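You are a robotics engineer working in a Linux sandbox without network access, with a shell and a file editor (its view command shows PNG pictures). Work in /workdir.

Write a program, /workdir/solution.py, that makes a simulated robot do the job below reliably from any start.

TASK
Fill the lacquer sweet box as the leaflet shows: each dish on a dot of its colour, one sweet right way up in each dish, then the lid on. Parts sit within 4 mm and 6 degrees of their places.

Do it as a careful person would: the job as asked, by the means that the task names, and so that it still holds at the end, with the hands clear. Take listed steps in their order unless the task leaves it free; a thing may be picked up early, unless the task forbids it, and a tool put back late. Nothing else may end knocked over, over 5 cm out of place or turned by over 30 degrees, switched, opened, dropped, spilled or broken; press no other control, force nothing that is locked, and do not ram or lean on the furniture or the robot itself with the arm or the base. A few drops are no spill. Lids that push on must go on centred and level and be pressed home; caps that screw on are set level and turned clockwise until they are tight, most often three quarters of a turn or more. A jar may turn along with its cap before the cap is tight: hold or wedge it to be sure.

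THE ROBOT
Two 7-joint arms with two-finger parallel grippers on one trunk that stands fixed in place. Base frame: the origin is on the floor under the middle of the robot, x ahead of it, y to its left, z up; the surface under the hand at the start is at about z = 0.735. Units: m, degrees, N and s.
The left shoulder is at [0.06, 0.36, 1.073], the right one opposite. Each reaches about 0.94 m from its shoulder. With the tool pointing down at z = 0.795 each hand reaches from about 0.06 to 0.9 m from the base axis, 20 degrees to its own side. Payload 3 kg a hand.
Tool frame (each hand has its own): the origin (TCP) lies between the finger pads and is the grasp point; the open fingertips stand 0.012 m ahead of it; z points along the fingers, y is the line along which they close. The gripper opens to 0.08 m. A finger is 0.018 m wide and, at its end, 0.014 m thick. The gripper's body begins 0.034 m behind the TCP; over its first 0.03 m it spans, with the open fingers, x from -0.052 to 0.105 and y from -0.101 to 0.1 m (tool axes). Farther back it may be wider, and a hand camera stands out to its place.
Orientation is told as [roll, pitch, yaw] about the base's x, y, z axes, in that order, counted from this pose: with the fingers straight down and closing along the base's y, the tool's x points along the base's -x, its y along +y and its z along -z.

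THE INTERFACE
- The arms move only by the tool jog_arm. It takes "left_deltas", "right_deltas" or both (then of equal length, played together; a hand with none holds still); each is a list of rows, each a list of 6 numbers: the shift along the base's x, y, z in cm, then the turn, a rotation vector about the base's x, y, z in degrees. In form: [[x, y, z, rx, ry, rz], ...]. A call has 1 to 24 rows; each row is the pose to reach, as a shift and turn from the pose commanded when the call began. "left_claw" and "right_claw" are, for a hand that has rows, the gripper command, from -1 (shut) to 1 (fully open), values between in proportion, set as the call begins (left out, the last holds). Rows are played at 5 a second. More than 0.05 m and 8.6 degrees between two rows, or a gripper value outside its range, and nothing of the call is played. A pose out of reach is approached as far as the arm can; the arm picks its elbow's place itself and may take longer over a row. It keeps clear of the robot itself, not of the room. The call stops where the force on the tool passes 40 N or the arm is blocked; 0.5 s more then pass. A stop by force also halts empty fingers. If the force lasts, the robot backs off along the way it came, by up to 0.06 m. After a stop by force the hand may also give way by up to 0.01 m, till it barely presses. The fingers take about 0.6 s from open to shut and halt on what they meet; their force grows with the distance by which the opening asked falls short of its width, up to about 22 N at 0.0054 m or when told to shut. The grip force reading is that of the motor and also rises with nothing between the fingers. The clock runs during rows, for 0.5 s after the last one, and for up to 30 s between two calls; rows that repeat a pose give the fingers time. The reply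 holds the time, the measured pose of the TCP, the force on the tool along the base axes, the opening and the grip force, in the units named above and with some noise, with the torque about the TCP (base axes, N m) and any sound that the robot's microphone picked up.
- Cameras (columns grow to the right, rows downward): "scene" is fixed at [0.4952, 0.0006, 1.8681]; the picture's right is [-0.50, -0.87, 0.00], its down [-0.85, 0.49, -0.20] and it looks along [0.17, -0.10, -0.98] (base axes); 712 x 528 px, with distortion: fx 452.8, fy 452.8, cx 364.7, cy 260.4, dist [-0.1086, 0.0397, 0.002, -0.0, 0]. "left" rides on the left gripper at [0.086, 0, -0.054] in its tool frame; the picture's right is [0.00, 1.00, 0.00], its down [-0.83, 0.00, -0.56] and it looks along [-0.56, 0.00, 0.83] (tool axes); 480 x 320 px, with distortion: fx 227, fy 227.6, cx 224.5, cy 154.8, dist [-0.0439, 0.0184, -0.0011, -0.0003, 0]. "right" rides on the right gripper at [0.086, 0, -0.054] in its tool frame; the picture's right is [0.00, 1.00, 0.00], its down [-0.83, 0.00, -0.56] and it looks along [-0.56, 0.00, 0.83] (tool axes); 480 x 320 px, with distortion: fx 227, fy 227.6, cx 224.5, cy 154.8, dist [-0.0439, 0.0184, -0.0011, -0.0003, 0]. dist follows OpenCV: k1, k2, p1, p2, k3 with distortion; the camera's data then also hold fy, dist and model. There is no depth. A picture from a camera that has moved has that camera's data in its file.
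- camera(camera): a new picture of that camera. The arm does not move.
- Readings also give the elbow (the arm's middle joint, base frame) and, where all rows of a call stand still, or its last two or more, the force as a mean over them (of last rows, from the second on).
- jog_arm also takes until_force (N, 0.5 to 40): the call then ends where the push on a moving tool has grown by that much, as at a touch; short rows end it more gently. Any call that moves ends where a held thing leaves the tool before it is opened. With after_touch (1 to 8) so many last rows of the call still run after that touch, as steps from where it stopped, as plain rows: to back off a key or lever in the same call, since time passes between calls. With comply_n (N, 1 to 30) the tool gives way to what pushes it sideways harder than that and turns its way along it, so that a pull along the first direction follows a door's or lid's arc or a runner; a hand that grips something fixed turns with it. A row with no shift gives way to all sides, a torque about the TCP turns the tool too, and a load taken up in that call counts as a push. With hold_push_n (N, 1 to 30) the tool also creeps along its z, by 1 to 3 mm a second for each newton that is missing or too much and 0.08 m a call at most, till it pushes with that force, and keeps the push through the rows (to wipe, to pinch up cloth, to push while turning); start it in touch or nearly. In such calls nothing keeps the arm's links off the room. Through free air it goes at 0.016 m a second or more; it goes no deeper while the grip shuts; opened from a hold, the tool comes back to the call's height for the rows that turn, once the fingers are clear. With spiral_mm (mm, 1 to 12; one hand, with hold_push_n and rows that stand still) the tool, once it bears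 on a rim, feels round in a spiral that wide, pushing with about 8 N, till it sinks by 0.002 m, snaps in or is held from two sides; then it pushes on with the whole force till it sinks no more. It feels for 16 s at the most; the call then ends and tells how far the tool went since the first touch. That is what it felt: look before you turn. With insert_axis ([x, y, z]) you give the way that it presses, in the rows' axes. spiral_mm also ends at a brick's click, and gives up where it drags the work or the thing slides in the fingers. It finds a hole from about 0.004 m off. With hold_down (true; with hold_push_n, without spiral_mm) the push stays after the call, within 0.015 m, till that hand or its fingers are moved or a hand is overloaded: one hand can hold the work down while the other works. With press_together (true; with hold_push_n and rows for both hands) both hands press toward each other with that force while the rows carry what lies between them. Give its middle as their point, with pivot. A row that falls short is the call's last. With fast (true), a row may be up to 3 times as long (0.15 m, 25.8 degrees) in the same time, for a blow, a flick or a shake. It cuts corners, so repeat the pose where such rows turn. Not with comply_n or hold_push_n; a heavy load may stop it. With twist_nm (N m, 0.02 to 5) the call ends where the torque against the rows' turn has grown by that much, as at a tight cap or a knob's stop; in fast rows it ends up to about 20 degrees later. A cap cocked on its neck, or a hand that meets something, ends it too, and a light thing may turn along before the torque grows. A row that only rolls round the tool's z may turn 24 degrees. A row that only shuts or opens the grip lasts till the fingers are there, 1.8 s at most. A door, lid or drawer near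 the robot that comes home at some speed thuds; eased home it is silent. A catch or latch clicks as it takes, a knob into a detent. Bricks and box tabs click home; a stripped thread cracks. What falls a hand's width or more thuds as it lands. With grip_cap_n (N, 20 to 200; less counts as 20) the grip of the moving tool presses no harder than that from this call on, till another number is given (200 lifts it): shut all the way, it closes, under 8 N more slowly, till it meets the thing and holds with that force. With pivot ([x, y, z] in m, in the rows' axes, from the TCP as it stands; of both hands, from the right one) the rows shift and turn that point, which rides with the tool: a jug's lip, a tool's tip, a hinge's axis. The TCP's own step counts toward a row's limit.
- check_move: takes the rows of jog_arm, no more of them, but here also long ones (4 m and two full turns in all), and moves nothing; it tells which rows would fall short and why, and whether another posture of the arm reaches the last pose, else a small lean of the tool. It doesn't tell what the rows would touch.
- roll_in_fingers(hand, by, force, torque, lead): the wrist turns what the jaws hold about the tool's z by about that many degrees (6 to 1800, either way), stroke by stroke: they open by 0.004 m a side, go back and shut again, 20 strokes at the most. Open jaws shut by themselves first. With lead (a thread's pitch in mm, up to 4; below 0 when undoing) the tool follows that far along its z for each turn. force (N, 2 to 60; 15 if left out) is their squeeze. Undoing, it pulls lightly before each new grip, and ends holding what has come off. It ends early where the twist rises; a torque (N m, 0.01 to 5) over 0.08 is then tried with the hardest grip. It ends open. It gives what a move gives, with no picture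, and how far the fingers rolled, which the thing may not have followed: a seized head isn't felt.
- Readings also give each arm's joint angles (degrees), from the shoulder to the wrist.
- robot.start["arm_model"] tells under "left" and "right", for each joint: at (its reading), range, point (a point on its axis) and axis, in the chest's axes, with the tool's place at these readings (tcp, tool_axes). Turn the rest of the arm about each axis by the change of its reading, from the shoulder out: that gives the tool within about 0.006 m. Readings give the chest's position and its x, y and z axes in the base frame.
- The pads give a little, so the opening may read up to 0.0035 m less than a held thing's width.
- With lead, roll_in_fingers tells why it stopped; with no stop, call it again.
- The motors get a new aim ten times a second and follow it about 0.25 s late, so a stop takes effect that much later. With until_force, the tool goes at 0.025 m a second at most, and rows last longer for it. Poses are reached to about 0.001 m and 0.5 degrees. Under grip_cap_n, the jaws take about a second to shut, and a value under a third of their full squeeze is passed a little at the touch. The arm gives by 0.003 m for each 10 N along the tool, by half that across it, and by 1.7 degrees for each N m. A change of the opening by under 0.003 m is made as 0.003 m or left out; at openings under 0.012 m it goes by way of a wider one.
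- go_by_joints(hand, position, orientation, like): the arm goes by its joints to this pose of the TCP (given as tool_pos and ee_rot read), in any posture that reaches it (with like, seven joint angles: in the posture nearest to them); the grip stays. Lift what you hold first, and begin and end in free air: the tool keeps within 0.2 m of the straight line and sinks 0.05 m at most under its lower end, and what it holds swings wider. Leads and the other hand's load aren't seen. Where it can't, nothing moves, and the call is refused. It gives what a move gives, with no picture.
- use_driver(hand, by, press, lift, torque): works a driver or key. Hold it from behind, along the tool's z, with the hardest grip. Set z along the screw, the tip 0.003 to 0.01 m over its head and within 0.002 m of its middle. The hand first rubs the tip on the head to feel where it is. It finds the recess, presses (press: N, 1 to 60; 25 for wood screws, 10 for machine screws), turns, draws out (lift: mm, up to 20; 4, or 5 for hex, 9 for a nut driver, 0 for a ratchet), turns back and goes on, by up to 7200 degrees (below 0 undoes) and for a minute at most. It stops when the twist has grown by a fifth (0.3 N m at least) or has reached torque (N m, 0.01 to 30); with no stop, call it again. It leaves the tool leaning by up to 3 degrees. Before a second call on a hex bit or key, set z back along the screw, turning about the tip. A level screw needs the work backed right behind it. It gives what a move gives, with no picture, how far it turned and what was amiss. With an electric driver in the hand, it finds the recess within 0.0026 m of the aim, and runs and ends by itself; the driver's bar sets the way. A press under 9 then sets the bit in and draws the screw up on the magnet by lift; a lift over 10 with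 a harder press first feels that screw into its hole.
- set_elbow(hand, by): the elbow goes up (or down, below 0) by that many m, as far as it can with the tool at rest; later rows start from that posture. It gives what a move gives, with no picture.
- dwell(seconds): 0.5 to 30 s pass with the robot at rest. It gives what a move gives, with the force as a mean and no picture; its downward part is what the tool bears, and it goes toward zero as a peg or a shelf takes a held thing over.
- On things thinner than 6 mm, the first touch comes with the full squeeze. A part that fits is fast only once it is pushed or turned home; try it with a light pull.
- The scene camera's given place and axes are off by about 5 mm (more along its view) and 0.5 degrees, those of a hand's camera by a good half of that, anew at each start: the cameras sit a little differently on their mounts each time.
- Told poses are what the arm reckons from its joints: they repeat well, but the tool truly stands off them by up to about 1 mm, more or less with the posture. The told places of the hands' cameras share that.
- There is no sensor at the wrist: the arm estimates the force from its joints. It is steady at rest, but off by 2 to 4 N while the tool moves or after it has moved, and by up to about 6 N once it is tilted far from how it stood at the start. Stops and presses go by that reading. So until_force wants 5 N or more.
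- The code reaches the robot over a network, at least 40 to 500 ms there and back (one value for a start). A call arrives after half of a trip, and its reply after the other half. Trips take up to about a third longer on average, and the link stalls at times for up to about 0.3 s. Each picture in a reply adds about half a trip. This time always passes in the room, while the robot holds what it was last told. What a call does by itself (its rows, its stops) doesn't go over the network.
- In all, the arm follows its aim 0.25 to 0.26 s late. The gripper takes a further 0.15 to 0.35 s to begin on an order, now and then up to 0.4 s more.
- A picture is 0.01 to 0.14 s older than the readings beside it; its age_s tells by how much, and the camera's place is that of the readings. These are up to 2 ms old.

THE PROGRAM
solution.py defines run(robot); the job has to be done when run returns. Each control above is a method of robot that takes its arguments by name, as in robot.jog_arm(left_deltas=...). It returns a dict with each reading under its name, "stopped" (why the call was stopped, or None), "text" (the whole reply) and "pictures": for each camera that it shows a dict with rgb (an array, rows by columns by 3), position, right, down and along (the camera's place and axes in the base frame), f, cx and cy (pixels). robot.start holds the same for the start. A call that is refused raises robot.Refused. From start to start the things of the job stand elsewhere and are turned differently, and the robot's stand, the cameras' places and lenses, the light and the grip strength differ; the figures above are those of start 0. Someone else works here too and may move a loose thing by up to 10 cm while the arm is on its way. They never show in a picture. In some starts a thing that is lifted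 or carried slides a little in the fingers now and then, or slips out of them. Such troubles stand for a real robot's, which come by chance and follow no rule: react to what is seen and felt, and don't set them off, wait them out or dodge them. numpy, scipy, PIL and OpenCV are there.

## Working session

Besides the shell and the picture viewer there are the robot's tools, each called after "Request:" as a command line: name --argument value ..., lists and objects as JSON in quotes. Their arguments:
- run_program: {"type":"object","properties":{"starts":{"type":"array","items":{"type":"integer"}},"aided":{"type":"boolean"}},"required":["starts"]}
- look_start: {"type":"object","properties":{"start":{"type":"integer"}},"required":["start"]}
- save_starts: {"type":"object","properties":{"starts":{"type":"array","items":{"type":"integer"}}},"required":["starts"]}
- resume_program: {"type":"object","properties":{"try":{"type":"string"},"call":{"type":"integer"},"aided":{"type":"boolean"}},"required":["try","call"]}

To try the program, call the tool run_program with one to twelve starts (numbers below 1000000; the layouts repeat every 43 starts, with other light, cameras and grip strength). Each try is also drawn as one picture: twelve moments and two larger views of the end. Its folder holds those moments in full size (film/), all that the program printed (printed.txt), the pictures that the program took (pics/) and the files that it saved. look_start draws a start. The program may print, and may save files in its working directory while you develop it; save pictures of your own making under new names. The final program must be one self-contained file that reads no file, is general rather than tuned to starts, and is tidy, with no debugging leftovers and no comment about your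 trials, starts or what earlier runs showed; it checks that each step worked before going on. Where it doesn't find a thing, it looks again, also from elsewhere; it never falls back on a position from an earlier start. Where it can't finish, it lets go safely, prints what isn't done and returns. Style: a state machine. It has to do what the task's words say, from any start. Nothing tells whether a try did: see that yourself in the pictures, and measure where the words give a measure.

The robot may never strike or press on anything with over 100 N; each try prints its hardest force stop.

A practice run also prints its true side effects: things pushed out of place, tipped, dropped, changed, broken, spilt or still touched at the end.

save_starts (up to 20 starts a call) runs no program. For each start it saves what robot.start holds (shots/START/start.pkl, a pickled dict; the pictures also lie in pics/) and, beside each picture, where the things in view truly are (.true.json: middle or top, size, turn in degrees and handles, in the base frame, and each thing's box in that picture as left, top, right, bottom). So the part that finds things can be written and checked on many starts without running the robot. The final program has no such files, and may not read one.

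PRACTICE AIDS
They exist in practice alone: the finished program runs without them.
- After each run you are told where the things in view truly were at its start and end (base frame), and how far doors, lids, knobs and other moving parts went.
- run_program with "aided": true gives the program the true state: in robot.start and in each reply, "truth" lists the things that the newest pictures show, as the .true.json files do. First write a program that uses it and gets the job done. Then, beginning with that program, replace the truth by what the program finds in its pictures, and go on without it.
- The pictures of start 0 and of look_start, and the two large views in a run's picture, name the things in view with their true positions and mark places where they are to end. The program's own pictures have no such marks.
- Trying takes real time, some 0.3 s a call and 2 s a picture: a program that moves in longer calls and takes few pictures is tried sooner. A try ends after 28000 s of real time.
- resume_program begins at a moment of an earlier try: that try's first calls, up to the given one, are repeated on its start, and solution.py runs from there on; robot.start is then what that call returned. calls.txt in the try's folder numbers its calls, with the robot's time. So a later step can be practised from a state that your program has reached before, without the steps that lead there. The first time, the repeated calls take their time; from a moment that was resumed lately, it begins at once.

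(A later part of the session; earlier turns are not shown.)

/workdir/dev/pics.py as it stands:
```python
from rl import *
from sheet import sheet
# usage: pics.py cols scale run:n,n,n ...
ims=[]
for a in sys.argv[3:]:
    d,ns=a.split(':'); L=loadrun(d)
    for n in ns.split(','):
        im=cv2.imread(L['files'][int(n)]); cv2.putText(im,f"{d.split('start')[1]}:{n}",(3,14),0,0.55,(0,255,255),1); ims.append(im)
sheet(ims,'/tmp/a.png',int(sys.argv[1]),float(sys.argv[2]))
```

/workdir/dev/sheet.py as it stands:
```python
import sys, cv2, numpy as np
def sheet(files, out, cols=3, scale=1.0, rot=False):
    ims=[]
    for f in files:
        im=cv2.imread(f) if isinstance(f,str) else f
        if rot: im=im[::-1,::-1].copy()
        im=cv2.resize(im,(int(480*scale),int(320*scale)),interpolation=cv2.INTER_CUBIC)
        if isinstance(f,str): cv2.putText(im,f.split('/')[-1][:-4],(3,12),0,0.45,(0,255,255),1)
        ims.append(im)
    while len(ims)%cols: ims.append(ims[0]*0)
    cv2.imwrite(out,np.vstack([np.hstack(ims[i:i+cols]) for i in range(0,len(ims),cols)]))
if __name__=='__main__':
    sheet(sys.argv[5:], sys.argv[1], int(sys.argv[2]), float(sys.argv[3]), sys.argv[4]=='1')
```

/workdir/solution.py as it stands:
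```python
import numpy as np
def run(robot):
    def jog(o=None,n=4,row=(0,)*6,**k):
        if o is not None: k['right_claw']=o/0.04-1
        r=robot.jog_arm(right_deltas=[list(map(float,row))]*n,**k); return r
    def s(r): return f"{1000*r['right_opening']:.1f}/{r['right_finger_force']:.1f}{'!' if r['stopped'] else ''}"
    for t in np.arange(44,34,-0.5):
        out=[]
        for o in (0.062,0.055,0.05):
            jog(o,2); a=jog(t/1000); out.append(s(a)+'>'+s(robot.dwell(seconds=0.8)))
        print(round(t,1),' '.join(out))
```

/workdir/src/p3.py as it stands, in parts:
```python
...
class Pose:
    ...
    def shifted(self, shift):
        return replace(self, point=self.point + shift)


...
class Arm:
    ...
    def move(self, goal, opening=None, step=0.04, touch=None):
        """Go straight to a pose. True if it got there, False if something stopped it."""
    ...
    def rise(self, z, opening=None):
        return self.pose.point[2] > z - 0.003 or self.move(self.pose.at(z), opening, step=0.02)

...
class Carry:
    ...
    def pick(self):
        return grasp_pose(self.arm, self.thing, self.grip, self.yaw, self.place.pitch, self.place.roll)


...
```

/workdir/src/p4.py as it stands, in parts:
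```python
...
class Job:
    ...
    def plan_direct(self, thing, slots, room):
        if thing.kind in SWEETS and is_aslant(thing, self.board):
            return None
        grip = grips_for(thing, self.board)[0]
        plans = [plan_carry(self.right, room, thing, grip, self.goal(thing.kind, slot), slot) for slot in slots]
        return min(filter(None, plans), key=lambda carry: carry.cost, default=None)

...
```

Request:
resume_program --try "016_start25" --call 230

```text
start 25: the program ran to its end; ended at 764 s after 180 calls; force stops 0; side effects: sb cake2 is still touched; picture: runs/020_start25/film.png
truly, at the start (base frame, m): pink fan dish middle [0.756, 0.142, 0.761], turned -90.0 degrees; mooncake middle [0.5, -0.432, 0.759], turned -56.0 degrees; green fan dish middle [0.756, 0.0, 0.761], turned -90.0 degrees; white pastry middle [0.522, -0.205, 0.759], turned -90.0 degrees; pink fan dish middle [0.651, 0.0, 0.761], turned -90.0 degrees; mooncake middle [0.559, -0.561, 0.759], turned -90.0 degrees; green fan dish middle [0.651, 0.142, 0.761], turned -90.0 degrees; white pastry middle [0.456, -0.528, 0.754], turned 7.0 degrees; pink fan dish middle [0.548, 0.198, 0.761], turned -76.0 degrees; mooncake middle [0.522, -0.278, 0.759], turned -90.0 degrees; green fan dish middle [0.546, 0.0, 0.761], turned -90.0 degrees; white pastry middle [0.474, -0.723, 0.747], turned 89.0 degrees; yellow six-sided dish middle [0.518, -0.125, 0.761], turned -90.0 degrees; dried persimmon middle [0.522, -0.351, 0.757], turned -90.0 degrees; lacquer lid middle [0.709, -0.558, 0.768], turned 88.0 degrees; sweet box board middle [0.64, -0.23, 0.741], turned -90.0 degrees
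truly, at the end (base frame, m): pink fan dish middle [0.73, -0.287, 0.767], turned 30.0 degrees; mooncake middle [0.63, -0.23, 0.769], turned -71.0 degrees; green fan dish middle [0.763, -0.23, 0.767], turned 91.0 degrees; white pastry middle [0.523, -0.204, 0.76], turned -93.0 degrees; pink fan dish middle [0.633, -0.231, 0.767], turned -90.0 degrees; mooncake middle [0.731, -0.29, 0.769], turned -15.0 degrees; green fan dish middle [0.665, -0.175, 0.767], turned -150.0 degrees; white pastry middle [0.455, -0.528, 0.754], turned 8.0 degrees; pink fan dish middle [0.73, -0.175, 0.767], turned 150.0 degrees; mooncake middle [0.731, -0.172, 0.769], turned -90.0 degrees; green fan dish middle [0.666, -0.287, 0.767], turned -30.0 degrees; white pastry middle [0.474, -0.723, 0.747], turned 89.0 degrees; yellow six-sided dish middle [0.698, -0.231, 0.767], turned -90.0 degrees; dried persimmon middle [0.522, -0.351, 0.757], turned -90.0 degrees; lacquer lid middle [0.709, -0.558, 0.768], turned 88.0 degrees; sweet box board middle [0.64, -0.23, 0.741], turned -90.0 degrees
44.0 43.9/0.1>43.9/0.0 43.9/0.1>43.9/0.0 43.9/0.0>43.9/0.0
43.5 43.9/0.0>43.9/0.1 43.9/0.1>43.9/0.1 43.9/0.0>43.9/0.0
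43.0 43.4/0.1>42.9/0.2 42.9/0.9>42.9/0.0 43.2/0.6>43.2/0.9
42.5 42.4/1.0>42.4/0.4 41.1/1.8!>41.1/1.2 42.6/0.9>42.6/0.2
42.0 41.9/0.6!>41.9/0.5 35.9/9.9!>39.0/16.9 42.4/0.3>42.4/0.6
41.5 35.6/9.5!>41.6/1.0 41.6/0.3>41.9/0.5 41.9/0.4>41.3/0.1
41.0 40.8/1.0!>40.8/1.3 40.0/1.8!>40.0/1.0 40.3/2.1!>40.0/1.2
40.5 40.6/1.3!>40.6/0.9 34.3/8.6!>40.3/0.9 39.8/1.2!>39.5/1.2
40.0 40.0/1.4!>40.0/0.9 39.5/1.3!>39.3/1.2 39.0/2.0!>38.7/2.0
39.5 39.0/1.5!>39.0/1.4 38.2/3.1!>38.0/1.3 38.0/3.0!>37.7/2.3
39.0 37.2/3.2!>36.9/4.0 37.7/2.6!>37.4/2.8 37.7/2.9!>37.7/2.3
38.5 36.4/4.3!>33.8/13.6 37.4/2.5!>37.4/1.5 32.5/10.4!>38.5/1.1
38.0 32.0/9.6!>38.0/0.9 37.2/1.2!>37.2/1.3 37.4/1.5!>37.4/1.2
37.5 36.4/1.9!>36.1/1.7 36.7/1.8!>36.4/1.9 31.7/10.1!>37.7/1.1
37.0 30.9/10.7!>36.9/1.5 36.1/1.3!>36.1/1.5 36.1/0.9!>36.1/1.2
36.5 36.4/1.4!>36.7/0.7 30.7/10.0!>36.7/1.2 35.9/1.2!>35.9/0.7
36.0 30.2/10.0!>36.4/0.8 35.6/1.5!>35.4/1.7 30.2/10.2!>36.4/1.0
35.5 29.9/11.0!>35.9/1.0 34.8/2.2!>34.6/1.9 34.8/1.7!>34.8/1.2
35.0 35.6/0.0!>28.6/8.7 34.3/1.8!>34.3/1.9 34.3/1.2!>34.3/1.2
34.5 34.6/1.4!>34.6/1.5 34.1/1.7!>34.1/2.1 34.6/0.9!>34.6/1.2
```

```bash
cd /workdir; cat > dev/exp2.py <<'E'


def _choose(self):
    import sys
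    if not hasattr(self,'todo'):
        room=self.room(); self.todo=[]
        for kind,n in (('mooncake',1),('pastry',3),('persimmon',1)):
            c=[self.plan_direct(t,[0],room) for t in self.loose if t.kind==kind]
            self.todo+=[x for x in c if x][:n]
        self.np=0
    if not self.todo: return None
    self.carry=self.todo.pop(0); return self.approach
def _grasp(self):
    carry=self.carry; arm=self.right; pick=carry.pick; robot=self.robot
    arm.move(pick.shifted(0.025*UP)); arm.move(pick,step=0.004)
    def jog(o=None,n=4,row=(0,)*6,**k):
        if o is not None: k['right_claw']=o/0.04-1
        r=robot.jog_arm(right_deltas=[list(map(float,row))]*n,**k); return r
    def s(r): return f"{1000*r['right_opening']:.1f}/{r['right_finger_force']:.1f}{'!' if r['stopped'] else ''}"
    kind=carry.thing.kind
    if kind=='mooncake': T=[41.3,41,41,40.6,40.6,40.2,40.2,39.8,39.4,38,36]
    elif kind=='persimmon': T=[41.6,41,40.6,40.2,39.8,39.4,39]
    else: T=[[35.0]*8,[41.5]*8,[39.0]*8][self.np]; self.np+=1
    out=[]
    for t in T:
        jog(0.058,2); a=jog(t/1000); b=robot.dwell(seconds=1.0)
        out.append((f'{t}:' if kind!='pastry' else '')+(s(a)+'>' if abs(a['right_opening']-b['right_opening'])>0.0007 else '')+s(b)+('!' if a['stopped'] else ''))
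    print('EXP',kind[:4],T[0],' '.join(out))
    jog(0.062,2); arm.rise(TRAVEL_Z)
    return self.choose
Job.choose=_choose; Job.grasp=_grasp
_sb=Job.setback
Job.setback=lambda self,r,s: (print('setback',r),self.choose)[1]
E
cat src/p[1-9].py dev/exp2.py dev/shim.py > solution.py
```

```text
(no output)
```

Request:
run_program --starts '[1,5,6,7,9]' --aided true

```text
start 1: the program ran to its end; ended at 249 s after 128 calls; force stops 0; side effects: none; picture: runs/021_start1/film.png
truly, at the start (base frame, m): pink fan dish middle [0.756, 0.242, 0.761], turned -90.0 degrees; mooncake middle [0.522, -0.324, 0.759], turned -90.0 degrees; green fan dish middle [0.756, 0.054, 0.761], turned -12.0 degrees; white pastry middle [0.456, -0.273, 0.754], turned 85.0 degrees; pink fan dish middle [0.651, 0.1, 0.761], turned -90.0 degrees; mooncake middle [0.531, -0.591, 0.755], turned -178.0 degrees; green fan dish middle [0.651, 0.242, 0.761], turned -90.0 degrees; white pastry middle [0.483, -0.108, 0.759], turned 132.0 degrees; pink fan dish middle [0.552, 0.3, 0.761], turned -114.0 degrees; mooncake middle [0.459, -0.183, 0.755], turned 113.0 degrees; green fan dish middle [0.553, 0.121, 0.761], turned -87.0 degrees; white pastry middle [0.451, -0.442, 0.753], turned -104.0 degrees; yellow six-sided dish middle [0.518, -0.025, 0.761], turned -90.0 degrees; dried persimmon middle [0.522, -0.251, 0.757], turned -90.0 degrees; lacquer lid middle [0.692, -0.435, 0.768], turned -90.0 degrees; sweet box board middle [0.64, -0.13, 0.741], turned -90.0 degrees
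truly, at the end (base frame, m): pink fan dish middle [0.756, 0.242, 0.761], turned -90.0 degrees; mooncake middle [0.522, -0.325, 0.759], turned -90.0 degrees; green fan dish middle [0.756, 0.054, 0.761], turned -12.0 degrees; white pastry middle [0.456, -0.273, 0.754], turned 85.0 degrees; pink fan dish middle [0.651, 0.1, 0.761], turned -90.0 degrees; mooncake middle [0.531, -0.592, 0.755], turned -177.0 degrees; green fan dish middle [0.651, 0.242, 0.761], turned -90.0 degrees; white pastry middle [0.483, -0.108, 0.759], turned 132.0 degrees; pink fan dish middle [0.552, 0.3, 0.761], turned -114.0 degrees; mooncake middle [0.459, -0.183, 0.755], turned 113.0 degrees; green fan dish middle [0.553, 0.121, 0.761], turned -87.0 degrees; white pastry middle [0.451, -0.442, 0.753], turned -104.0 degrees; yellow six-sided dish middle [0.518, -0.025, 0.761], turned -90.0 degrees; dried persimmon middle [0.522, -0.252, 0.757], turned -90.0 degrees; lacquer lid middle [0.692, -0.435, 0.768], turned -90.0 degrees; sweet box board middle [0.64, -0.13, 0.741], turned -90.0 degrees
calls 128 clock 248.9 cpu 14  []

start 5: the program ran to its end; ended at 309 s after 192 calls; force stops 0; side effects: sb cake7 broken; picture: runs/021_start5/film.png
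truly, at the start (base frame, m): pink fan dish middle [0.856, 0.192, 0.761], turned -90.0 degrees; mooncake middle [0.563, -0.39, 0.757], turned 91.0 degrees; green fan dish middle [0.856, 0.05, 0.761], turned -90.0 degrees; white pastry middle [0.622, -0.155, 0.759], turned -90.0 degrees; pink fan dish middle [0.751, 0.05, 0.761], turned -90.0 degrees; mooncake middle [0.584, -0.625, 0.759], turned 60.0 degrees; green fan dish middle [0.751, 0.192, 0.761], turned -90.0 degrees; white pastry middle [0.634, -0.371, 0.759], turned 80.0 degrees; pink fan dish middle [0.648, 0.24, 0.761], turned 79.0 degrees; mooncake middle [0.559, -0.222, 0.755], turned 107.0 degrees; green fan dish middle [0.646, 0.05, 0.761], turned -90.0 degrees; white pastry middle [0.573, -0.518, 0.759], turned 145.0 degrees; yellow six-sided dish middle [0.618, -0.075, 0.761], turned -90.0 degrees; dried persimmon middle [0.622, -0.301, 0.757], turned -90.0 degrees; lacquer lid middle [0.792, -0.485, 0.768], turned -90.0 degrees; sweet box board middle [0.74, -0.18, 0.741], turned -90.0 degrees
truly, at the end (base frame, m): pink fan dish middle [0.856, 0.192, 0.761], turned -90.0 degrees; mooncake middle [0.563, -0.39, 0.756], turned 91.0 degrees; green fan dish middle [0.856, 0.05, 0.761], turned -90.0 degrees; white pastry middle [0.621, -0.155, 0.759], turned -90.0 degrees; pink fan dish middle [0.751, 0.05, 0.761], turned -90.0 degrees; mooncake middle [0.584, -0.625, 0.759], turned 59.0 degrees; green fan dish middle [0.751, 0.192, 0.761], turned -90.0 degrees; white pastry middle [0.634, -0.371, 0.759], turned 80.0 degrees; pink fan dish middle [0.648, 0.24, 0.761], turned 79.0 degrees; mooncake middle [0.558, -0.222, 0.755], turned 107.0 degrees; green fan dish middle [0.646, 0.05, 0.761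], turned -90.0 degrees; white pastry middle [0.573, -0.518, 0.759], turned 144.0 degrees; yellow six-sided dish middle [0.618, -0.075, 0.761], turned -90.0 degrees; dried persimmon middle [0.622, -0.301, 0.757], turned -90.0 degrees; lacquer lid middle [0.792, -0.485, 0.768], turned -90.0 degrees; sweet box board middle [0.74, -0.18, 0.741], turned -90.0 degrees
calls 192 clock 309.4 cpu 16  []

start 6: the program ran to its end; ended at 253 s after 160 calls; force stops 0; side effects: sb cake6 broken; picture: runs/021_start6/film.png
truly, at the start (base frame, m): pink fan dish middle [0.806, 0.192, 0.761], turned -90.0 degrees; mooncake middle [0.507, -0.431, 0.754], turned -101.0 degrees; green fan dish middle [0.806, 0.05, 0.761], turned -90.0 degrees; white pastry middle [0.508, -0.221, 0.754], turned -165.0 degrees; pink fan dish middle [0.701, 0.05, 0.761], turned -90.0 degrees; mooncake middle [0.531, -0.521, 0.759], turned -159.0 degrees; green fan dish middle [0.701, 0.192, 0.761], turned -90.0 degrees; white pastry middle [0.572, -0.447, 0.759], turned -90.0 degrees; pink fan dish middle [0.598, 0.262, 0.761], turned -73.0 degrees; mooncake middle [0.505, -0.336, 0.754], turned 94.0 degrees; green fan dish middle [0.596, 0.05, 0.761], turned -90.0 degrees; white pastry middle [0.507, -0.658, 0.747], turned -137.0 degrees; yellow six-sided dish middle [0.568, -0.075, 0.761], turned -90.0 degrees; dried persimmon middle [0.589, -0.173, 0.757], turned 134.0 degrees; lacquer lid middle [0.742, -0.485, 0.768], turned -90.0 degrees; sweet box board middle [0.69, -0.18, 0.741], turned -90.0 degrees
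truly, at the end (base frame, m): pink fan dish middle [0.806, 0.192, 0.761], turned -90.0 degrees; mooncake middle [0.506, -0.431, 0.754], turned -100.0 degrees; green fan dish middle [0.806, 0.05, 0.761], turned -90.0 degrees; white pastry middle [0.507, -0.221, 0.754], turned -165.0 degrees; pink fan dish middle [0.701, 0.05, 0.761], turned -90.0 degrees; mooncake middle [0.531, -0.522, 0.759], turned -159.0 degrees; green fan dish middle [0.701, 0.192, 0.761], turned -90.0 degrees; white pastry middle [0.572, -0.448, 0.759], turned -90.0 degrees; pink fan dish middle [0.598, 0.262, 0.761], turned -73.0 degrees; mooncake middle [0.504, -0.336, 0.754], turned 94.0 degrees; green fan dish middle [0.596, 0.05, 0.761], turned -90.0 degrees; white pastry middle [0.507, -0.658, 0.747], turned -138.0 degrees; yellow six-sided dish middle [0.568, -0.075, 0.761], turned -90.0 degrees; dried persimmon middle [0.589, -0.174, 0.757], turned 135.0 degrees; lacquer lid middle [0.742, -0.485, 0.768], turned -90.0 degrees; sweet box board middle [0.69, -0.18, 0.741], turned -90.0 degrees
calls 160 clock 252.8 cpu 16  []

start 7: the program ran to its end; ended at 309 s after 160 calls; force stops 0; side effects: sb cake6 broken; picture: runs/021_start7/film.png
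truly, at the start (base frame, m): pink fan dish middle [0.756, 0.192, 0.761], turned -90.0 degrees; mooncake middle [0.536, -0.327, 0.759], turned -172.0 degrees; green fan dish middle [0.756, 0.05, 0.761], turned -90.0 degrees; white pastry middle [0.455, -0.304, 0.754], turned -82.0 degrees; pink fan dish middle [0.651, 0.05, 0.761], turned -90.0 degrees; mooncake middle [0.495, -0.616, 0.759], turned 116.0 degrees; green fan dish middle [0.651, 0.192, 0.761], turned -90.0 degrees; white pastry middle [0.522, -0.447, 0.759], turned -90.0 degrees; pink fan dish middle [0.546, 0.192, 0.761], turned -90.0 degrees; mooncake middle [0.462, -0.384, 0.756], turned 121.0 degrees; green fan dish middle [0.546, 0.05, 0.761], turned -90.0 degrees; white pastry middle [0.522, -0.52, 0.759], turned -90.0 degrees; yellow six-sided dish middle [0.518, -0.075, 0.761], turned -90.0 degrees; dried persimmon middle [0.482, -0.148, 0.757], turned -10.0 degrees; lacquer lid middle [0.692, -0.485, 0.768], turned -90.0 degrees; sweet box board middle [0.64, -0.18, 0.741], turned -90.0 degrees
truly, at the end (base frame, m): pink fan dish middle [0.756, 0.192, 0.761], turned -90.0 degrees; mooncake middle [0.536, -0.327, 0.759], turned -172.0 degrees; green fan dish middle [0.756, 0.05, 0.761], turned -90.0 degrees; white pastry middle [0.454, -0.304, 0.753], turned -82.0 degrees; pink fan dish middle [0.651, 0.05, 0.761], turned -90.0 degrees; mooncake middle [0.495, -0.616, 0.759], turned 116.0 degrees; green fan dish middle [0.651, 0.192, 0.761], turned -90.0 degrees; white pastry middle [0.522, -0.448, 0.759], turned -90.0 degrees; pink fan dish middle [0.546, 0.192, 0.761], turned -90.0 degrees; mooncake middle [0.461, -0.384, 0.756], turned 121.0 degrees; green fan dish middle [0.546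, 0.05, 0.761], turned -90.0 degrees; white pastry middle [0.522, -0.52, 0.759], turned -87.0 degrees; yellow six-sided dish middle [0.518, -0.075, 0.761], turned -90.0 degrees; dried persimmon middle [0.482, -0.148, 0.757], turned -10.0 degrees; lacquer lid middle [0.692, -0.485, 0.768], turned -90.0 degrees; sweet box board middle [0.64, -0.18, 0.741], turned -90.0 degrees
calls 160 clock 308.4 cpu 15  []

start 9: the program ran to its end; ended at 296 s after 192 calls; force stops 0; side effects: sb cake6 broken; sb cake7 broken; picture: runs/021_start9/film.png
truly, at the start (base frame, m): pink fan dish middle [0.806, 0.142, 0.761], turned -90.0 degrees; mooncake middle [0.507, -0.314, 0.754], turned -158.0 degrees; green fan dish middle [0.806, 0.0, 0.761], turned -90.0 degrees; white pastry middle [0.597, -0.217, 0.759], turned 101.0 degrees; pink fan dish middle [0.701, 0.0, 0.761], turned -90.0 degrees; mooncake middle [0.575, -0.688, 0.756], turned 4.0 degrees; green fan dish middle [0.701, 0.142, 0.761], turned -90.0 degrees; white pastry middle [0.572, -0.497, 0.759], turned -90.0 degrees; pink fan dish middle [0.585, 0.157, 0.761], turned -59.0 degrees; mooncake middle [0.566, -0.422, 0.759], turned -30.0 degrees; green fan dish middle [0.596, 0.0, 0.761], turned -90.0 degrees; white pastry middle [0.548, -0.616, 0.759], turned 161.0 degrees; yellow six-sided dish middle [0.568, -0.125, 0.761], turned -90.0 degrees; dried persimmon middle [0.577, -0.312, 0.757], turned 172.0 degrees; lacquer lid middle [0.742, -0.535, 0.768], turned -90.0 degrees; sweet box board middle [0.69, -0.23, 0.741], turned -90.0 degrees
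truly, at the end (base frame, m): pink fan dish middle [0.806, 0.142, 0.761], turned -90.0 degrees; mooncake middle [0.506, -0.314, 0.754], turned -159.0 degrees; green fan dish middle [0.806, 0.0, 0.761], turned -90.0 degrees; white pastry middle [0.597, -0.217, 0.759], turned 101.0 degrees; pink fan dish middle [0.701, 0.0, 0.761], turned -90.0 degrees; mooncake middle [0.575, -0.689, 0.756], turned 4.0 degrees; green fan dish middle [0.701, 0.142, 0.761], turned -90.0 degrees; white pastry middle [0.572, -0.497, 0.759], turned -91.0 degrees; pink fan dish middle [0.585, 0.157, 0.761], turned -59.0 degrees; mooncake middle [0.566, -0.422, 0.759], turned -29.0 degrees; green fan dish middle [0.596, 0.0, 0.761], turned -90.0 degrees; white pastry middle [0.55, -0.617, 0.759], turned 168.0 degrees; yellow six-sided dish middle [0.568, -0.125, 0.761], turned -90.0 degrees; dried persimmon middle [0.577, -0.312, 0.757], turned 173.0 degrees; lacquer lid middle [0.742, -0.535, 0.768], turned -90.0 degrees; sweet box board middle [0.69, -0.23, 0.741], turned -90.0 degrees
calls 192 clock 295.8 cpu 16  []
```

```bash
cd /workdir/runs; for s in 1 5 6 7 9; do echo start $s; grep "^EXP" 021_start$s/out.txt | cut -c5-; done
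```

```text
start 1
moon 41.3 41.3:41.7/1.3 41:41.4/2.4 41:41.4/2.5 40.6:41.4/2.4 40.6:41.4/2.3 40.2:41.4/2.8 40.2:41.4/2.1 39.8:41.2/4.1 39.4:41.2/5.0 38:40.9/7.6 36:40.3/11.7
past 35.0 36.7/4.0 36.4/5.1 36.1/4.8 36.7/4.2 36.4/4.3 36.4/4.8 36.4/4.8 36.7/4.2
pers 41.6 41.6:42.3/1.5 41:37.8/15.3!>41.2/0.6! 40.6:40.9/1.1 40.2:40.6/2.2 39.8:40.6/2.0 39.4:40.6/2.4 39:40.0/3.8
start 5
moon 41.3 41.3:41.6/2.3 41:41.6/3.0 41:39.3/25.7! 40.6:41.4/3.2 40.6:41.4/3.4 40.2:41.4/3.3 40.2:41.4/3.3 39.8:40.9/5.1 39.4:40.9/6.3 38:40.5/8.9 36:39.9/13.7
past 35.0 36.3/5.2 36.7/4.7 36.1/4.9 36.5/3.4 36.7/3.8 36.1/5.4 36.5/4.3 36.1/5.1
past 41.5 41.4/1.0! 41.8/0.9 37.0/15.5!>42.0/0.9! 40.5/1.1! 41.8/0.8 39.5/3.8!>36.5/14.9! 41.6/0.6! 41.8/0.6
past 39.0 39.5/1.9 39.7/2.2! 39.3/1.6 39.5/1.6! 39.3/2.3 34.4/16.2!>39.1/1.5! 39.5/1.2 33.0/12.3!>39.1/1.3!
pers 41.6 41.6:41.8/0.3 41:41.2/1.5 40.6:40.9/2.1 40.2:40.7/3.1 39.8:40.5/2.8 39.4:40.3/2.5 39:36.7/23.3!>39.3/2.7!
start 6
moon 41.3 41.3:41.5/1.0 41:40.8/4.8 41:41.5/1.1 40.6:41.1/2.1 40.6:41.1/2.1 40.2:50.0/0.5!>41.1/2.5! 40.2:39.4/18.1! 39.8:41.1/3.0 39.4:40.8/4.1 38:40.1/9.1 36:39.8/12.4
past 35.0 34.3/1.1!>35.7/1.9! 35.4/0.6!>30.9/10.5! 35.4/1.0! 35.0/0.3! 29.9/9.4!>35.4/0.2! 33.7/1.0! 35.0/0.7 33.7/1.1
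past 41.5 40.5/1.1! 40.5/0.9! 40.8/1.8! 36.7/9.4!>41.8/1.3! 36.4/9.8!>41.5/1.1! 40.8/0.8! 40.8/1.6! 40.8/1.1!
pers 41.6 41.6:38.4/14.1!>42.2/5.0! 41:41.5/1.6 40.6:41.1/2.2 40.2:40.5/3.5 39.8:37.1/15.2! 39.4:40.1/2.4 39:39.4/3.4
start 7
moon 41.3 41.3:41.4/1.5 41:40.6/6.6 41:41.3/1.9 40.6:41.1/2.3 40.6:39.0/24.3! 40.2:41.1/3.1 40.2:41.1/3.5 39.8:40.9/4.8! 39.4:40.7/5.8 38:40.1/11.0 36:39.4/18.2
past 35.0 35.3/2.2! 34.4/1.7! 34.3/2.0! 34.5/1.9! 35.3/1.4! 34.7/1.5! 35.0/1.4! 35.3/0.8
past 41.5 41.6/0.9! 40.7/1.6! 40.7/1.7! 40.7/1.1! 40.8/1.2! 40.9/1.3! 40.8/1.1! 40.8/1.4!
pers 41.6 41.6:41.5/3.8! 41:41.7/3.6 40.6:41.0/5.3 40.2:41.4/3.3 39.8:41.0/4.8 39.4:40.8/5.7 39:40.7/5.5
start 9
moon 41.3 41.3:41.5/1.6 41:40.5/6.8 41:40.5/8.0 40.6:41.0/3.5 40.6:38.7/30.8 40.2:40.8/4.6 40.2:41.0/3.6 39.8:38.5/33.5! 39.4:40.5/8.2 38:40.0/12.2 36:39.3/20.7
past 35.0 29.0/14.8!>35.7/0.0! 32.8/3.4!>34.3/24.5! 34.5/1.6! 34.8/1.4! 35.0/1.0! 38.7/4.4!>35.2/1.3! 32.5/3.9!>34.8/0.6! 35.2/1.1!
past 41.5 41.5/0.4! 41.5/0.9! 40.5/1.5! 41.5/0.7! 40.0/2.5! 40.8/1.6! 40.5/1.9! 41.8/0.6
past 39.0 39.3/2.0 37.7/3.8! 39.3/2.1 37.5/2.8! 39.3/2.1 37.7/3.2! 39.5/2.3 38.5/3.3!
pers 41.6 41.6:42.0/2.7 41:36.0/18.1!>41.3/0.0! 40.6:40.3/0.4 40.2:40.5/0.0 39.8:39.5/1.0 39.4:38.0/4.1 39:37.7/4.0
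```

```bash
cd /workdir/runs; for a in 4:557 5:453 6:723 25:251 10:49 6:30; do s=${a%:*}; n=${a#*:}; grep -B8 -A1 "^$n camera" 016_start$s/out.txt | grep "plan\|sight" | cut -c1-200; done; cd ../dev; python pics.py 3 0.9 016_start4:557 016_start5:453 016_start6:723 016_start25:251 016_start10:49 016_start6:30
```

```text
   plan right around pastry [0.6189, -0.6209, 0.772] yaw 0.0 tilt 0.0 m 0.00 sh 0.00 | true [0.553, -0.605, 0.753] yaw -114.0 tilt 24 err [65.9, -15.9, 6.5] -> slot 1 [0.868, -0.234, 0.781] pick [15.0
   sight pastry [0.6293, -0.6214, 0.772] yaw 0.0 tilt 0.0 m 0.64 sh 1.00 | true [0.63, -0.621, 0.759] yaw -116.0 tilt 0 err [-0.7, -0.4, 0.5]
   sight None
   plan right around pastry [0.573, -0.5201, 0.772] yaw 0.0 tilt 0.0 m 0.88 sh 1.00 | true [0.573, -0.518, 0.759] yaw 145.0 tilt 0 err [0.0, -2.1, 0.5] -> slot 1 [0.866, -0.181, 0.781] pick [30.0, 10.
   sight pastry [0.5726, -0.5188, 0.772] yaw 0.0 tilt 0.0 m 0.81 sh 1.00 | true [0.573, -0.518, 0.759] yaw 145.0 tilt 0 err [-0.4, -0.8, 0.5]
   sight None
   plan right around pastry [0.5074, -0.6582, 0.76] yaw 0.0 tilt 0.0 m 0.88 sh 1.00 | true [0.507, -0.658, 0.747] yaw -137.0 tilt 0 err [0.4, -0.2, 0.5] -> slot 1 [0.818, -0.182, 0.781] pick [15.0, -0
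   sight pastry [0.5071, -0.6578, 0.76] yaw 0.0 tilt 0.0 m 0.61 sh 1.00 | true [0.507, -0.658, 0.747] yaw -137.0 tilt 0 err [0.1, 0.2, 0.5]
   sight None
   plan right around pastry [0.5217, -0.2059, 0.772] yaw 0.0 tilt 0.0 m 0.76 sh 1.00 | true [0.522, -0.205, 0.759] yaw -92.0 tilt 0 err [-0.3, -0.9, 0.5] -> slot 5 [0.663, -0.29, 0.781] pick [60.0, -0
   sight pastry [0.5219, -0.2043, 0.772] yaw 0.0 tilt 0.0 m 0.53 sh 1.00 | true [0.522, -0.205, 0.759] yaw -92.0 tilt 0 err [-0.1, 0.7, 0.5]
   sight None
   plan right spread yellow [0.712, 0.0023, 0.775] yaw 25.9 tilt 0.0 m 0.71 sh 1.00 | true [0.713, 0.002, 0.761] yaw -4.0 tilt 0 err [-1.0, 0.3, 0.0] -> slot 0 [0.797, -0.129, 0.781] pick [56.0, -0.0,
   sight yellow [0.7129, 0.0014, 0.775] yaw 26.1 tilt 0.0 m 0.77 sh 1.00 | true [0.713, 0.002, 0.761] yaw -4.0 tilt 0 err [-0.1, -0.6, 0.0]
   sight None
   plan right spread yellow [0.5678, -0.0755, 0.775] yaw 0.2 tilt 0.0 m 0.91 sh 1.00 | true [0.568, -0.075, 0.761] yaw -90.0 tilt 0 err [-0.2, -0.5, 0.0] -> slot 0 [0.748, -0.181, 0.781] pick [90.0, -
   sight yellow [0.5679, -0.0751, 0.775] yaw 0.1 tilt 0.0 m 0.92 sh 1.00 | true [0.568, -0.075, 0.761] yaw -90.0 tilt 0 err [-0.1, -0.1, 0.0]
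   sight None
```

View /tmp/a.png

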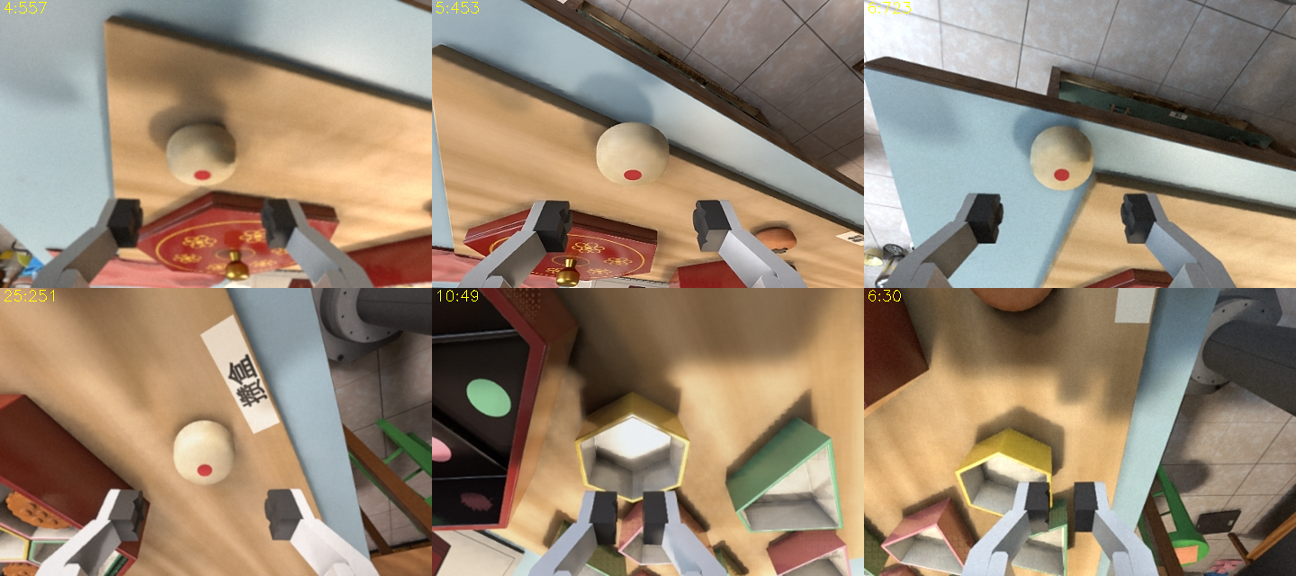

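```bash
cd /workdir; wc -l src/*.py; cat build.sh; cat src/p1.py
```

```text
  143 src/p1.py
  414 src/p2.py
  365 src/p3.py
  394 src/p4.py
 1316 total
#!/bin/bash
cd /workdir
if [ "$1" = final ]; then cat src/p[1-9].py > solution.py; else cat src/p[1-9].py dev/shim.py > solution.py; fi
python -c "import ast;ast.parse(open('/workdir/solution.py').read())" && wc -l solution.py
"""Fill the lacquer sweet box: seven dishes, one sweet in each, then the lid.

Units are metres and degrees, in the base frame. The pose of a thing is that of
the middle of its top face; a fan dish's x axis points to its wide side.
"""
from copy import copy
from dataclasses import dataclass, field, replace
from itertools import product

import cv2
import numpy as np
from scipy.spatial.transform import Rotation

# ---------------------------------------------------------------- the things

TABLE_Z = 0.735
BOARD_Z = 0.747
BOX_FLOOR_Z = 0.753
DISH_FLOOR = 0.003
DOT_RADIUS, DOT_RING, DOT_DEPTH = 0.0122, 0.0679, 0.0393
FAN_RING = 0.0647                   # from the box's middle to a seated fan dish's
BOARD_HALF = np.array([0.17, 0.45])

DISHES = ("yellow", "pink", "green")
SWEETS = ("mooncake", "pastry", "persimmon")
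FILLING = {"pink": "mooncake", "green": "pastry", "yellow": "persimmon"}

HEIGHT = {"board": 0.012, "box": 0.046, "lid": 0.016, "yellow": 0.028, "pink": 0.028,
          "green": 0.028, "mooncake": 0.024, "pastry": 0.025, "persimmon": 0.021}
RADIUS = {"mooncake": 0.021, "pastry": 0.0222, "persimmon": 0.022}
ROUNDING = {"mooncake": 0.003, "pastry": 0.0115, "persimmon": 0.009}
TAPER = {"box": 0.0, "lid": -0.0023, "yellow": 0.0018, "pink": 0.0018, "green": 0.0018}
SYMMETRY = {"board": 180, "box": 120, "lid": 60, "yellow": 60, "pink": 360, "green": 360}
UP = np.array([0.0, 0.0, 1.0])


def heading(angle):
    """Level unit vectors at these angles from the x axis."""
    a = np.radians(angle)
    return np.stack([np.cos(a), np.sin(a), np.zeros_like(a)], -1)


def about(axis, angle):
    return Rotation.from_euler(axis, angle, degrees=True).as_matrix()


def turned(vector):
    return Rotation.from_rotvec(vector).as_matrix()


def wrap(angle, period=360.0, middle=0.0):
    return (angle - middle + period / 2) % period - period / 2 + middle


def unit(v):
    return v / (np.linalg.norm(v, axis=-1, keepdims=True) + 1e-12)


def apart(a, b):
    """Level distance between two points."""
    return float(np.hypot(a[0] - b[0], a[1] - b[1]))


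def at_height(point, z):
    return np.array([point[0], point[1], z])


class Polygon:
    """A convex outline, given by the direction and the distance of each side."""

    def __init__(self, angles, distances, wall=0.0):
        self.angles = np.array(angles, float)
        self.normals = heading(self.angles)
        self.distances = np.array(distances, float)
        self.wall = wall

    def corners(self, inset=0.0, z=0.0):
        """Corner k is where side k begins."""
        n, d = self.normals[:, :2], self.distances - inset
        return np.array([[*np.linalg.solve([n[k - 1], n[k]], [d[k - 1], d[k]]), z]
                         for k in range(len(d))])

    def outside(self, points):
        """How far the points lie beyond the outline; negative within it."""
        return (points @ self.normals.T - self.distances).max(-1)


SIX = np.arange(6) * 60.0
FAN = Polygon([0, 120, 180, 240], [0.03215, 0.03155, 0.03215, 0.03155], 0.00265)
SHAPE = {"pink": FAN, "green": FAN,
         "yellow": Polygon(SIX, [0.0304] * 6, 0.0026),
         "box": Polygon(SIX, [0.10255] * 6, 0.0047),
         "lid": Polygon(SIX, [0.1072] * 6),
         "board": Polygon([0, 90, 180, 270], np.tile(BOARD_HALF, 2))}


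@dataclass(eq=False)
class Thing:
    kind: str
    top: np.ndarray
    axes: np.ndarray = field(default_factory=lambda: np.eye(3))
    match: float = 0.0      # share of the outline in view that a picture confirmed
    shown: float = 0.0      # share of the outline that was in view
    evidence: float = 0.0   # number of outline points confirmed

    @property
    def yaw(self):
        return float(np.degrees(np.arctan2(self.axes[1, 0], self.axes[0, 0])))

    @property
    def tilt(self):
        return float(np.degrees(np.arccos(min(1.0, self.axes[2, 2]))))

    @property
    def middle(self):
        return self.top - self.axes[:, 2] * HEIGHT[self.kind] / 2

    @property
    def foot(self):
        return self.top - self.axes[:, 2] * HEIGHT[self.kind]

    def to_base(self, points):
        return self.top + np.asarray(points) @ self.axes.T

    def to_own(self, points):
        return (np.asarray(points) - self.top) @ self.axes

    def outside(self, points):
        """Level distance of the points from the thing; negative over it."""
        points = np.asarray(points)
        if self.kind in SWEETS:
            return np.linalg.norm((points - self.middle)[..., :2], axis=-1) - RADIUS[self.kind]
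        return SHAPE[self.kind].outside((points - self.top) @ about("z", self.yaw))

    def hull(self):
        """Points whose convex hull holds the thing."""
        ring = (RADIUS[self.kind] * heading(np.arange(0, 360, 30)) if self.kind in SWEETS
                else SHAPE[self.kind].corners())
        return self.to_base(np.vstack([ring, ring - UP * HEIGHT[self.kind]]))


def standing(kind, point, yaw=0.0, support=BOARD_Z):
    return Thing(kind, at_height(point, support + HEIGHT[kind]), about("z", yaw))
```

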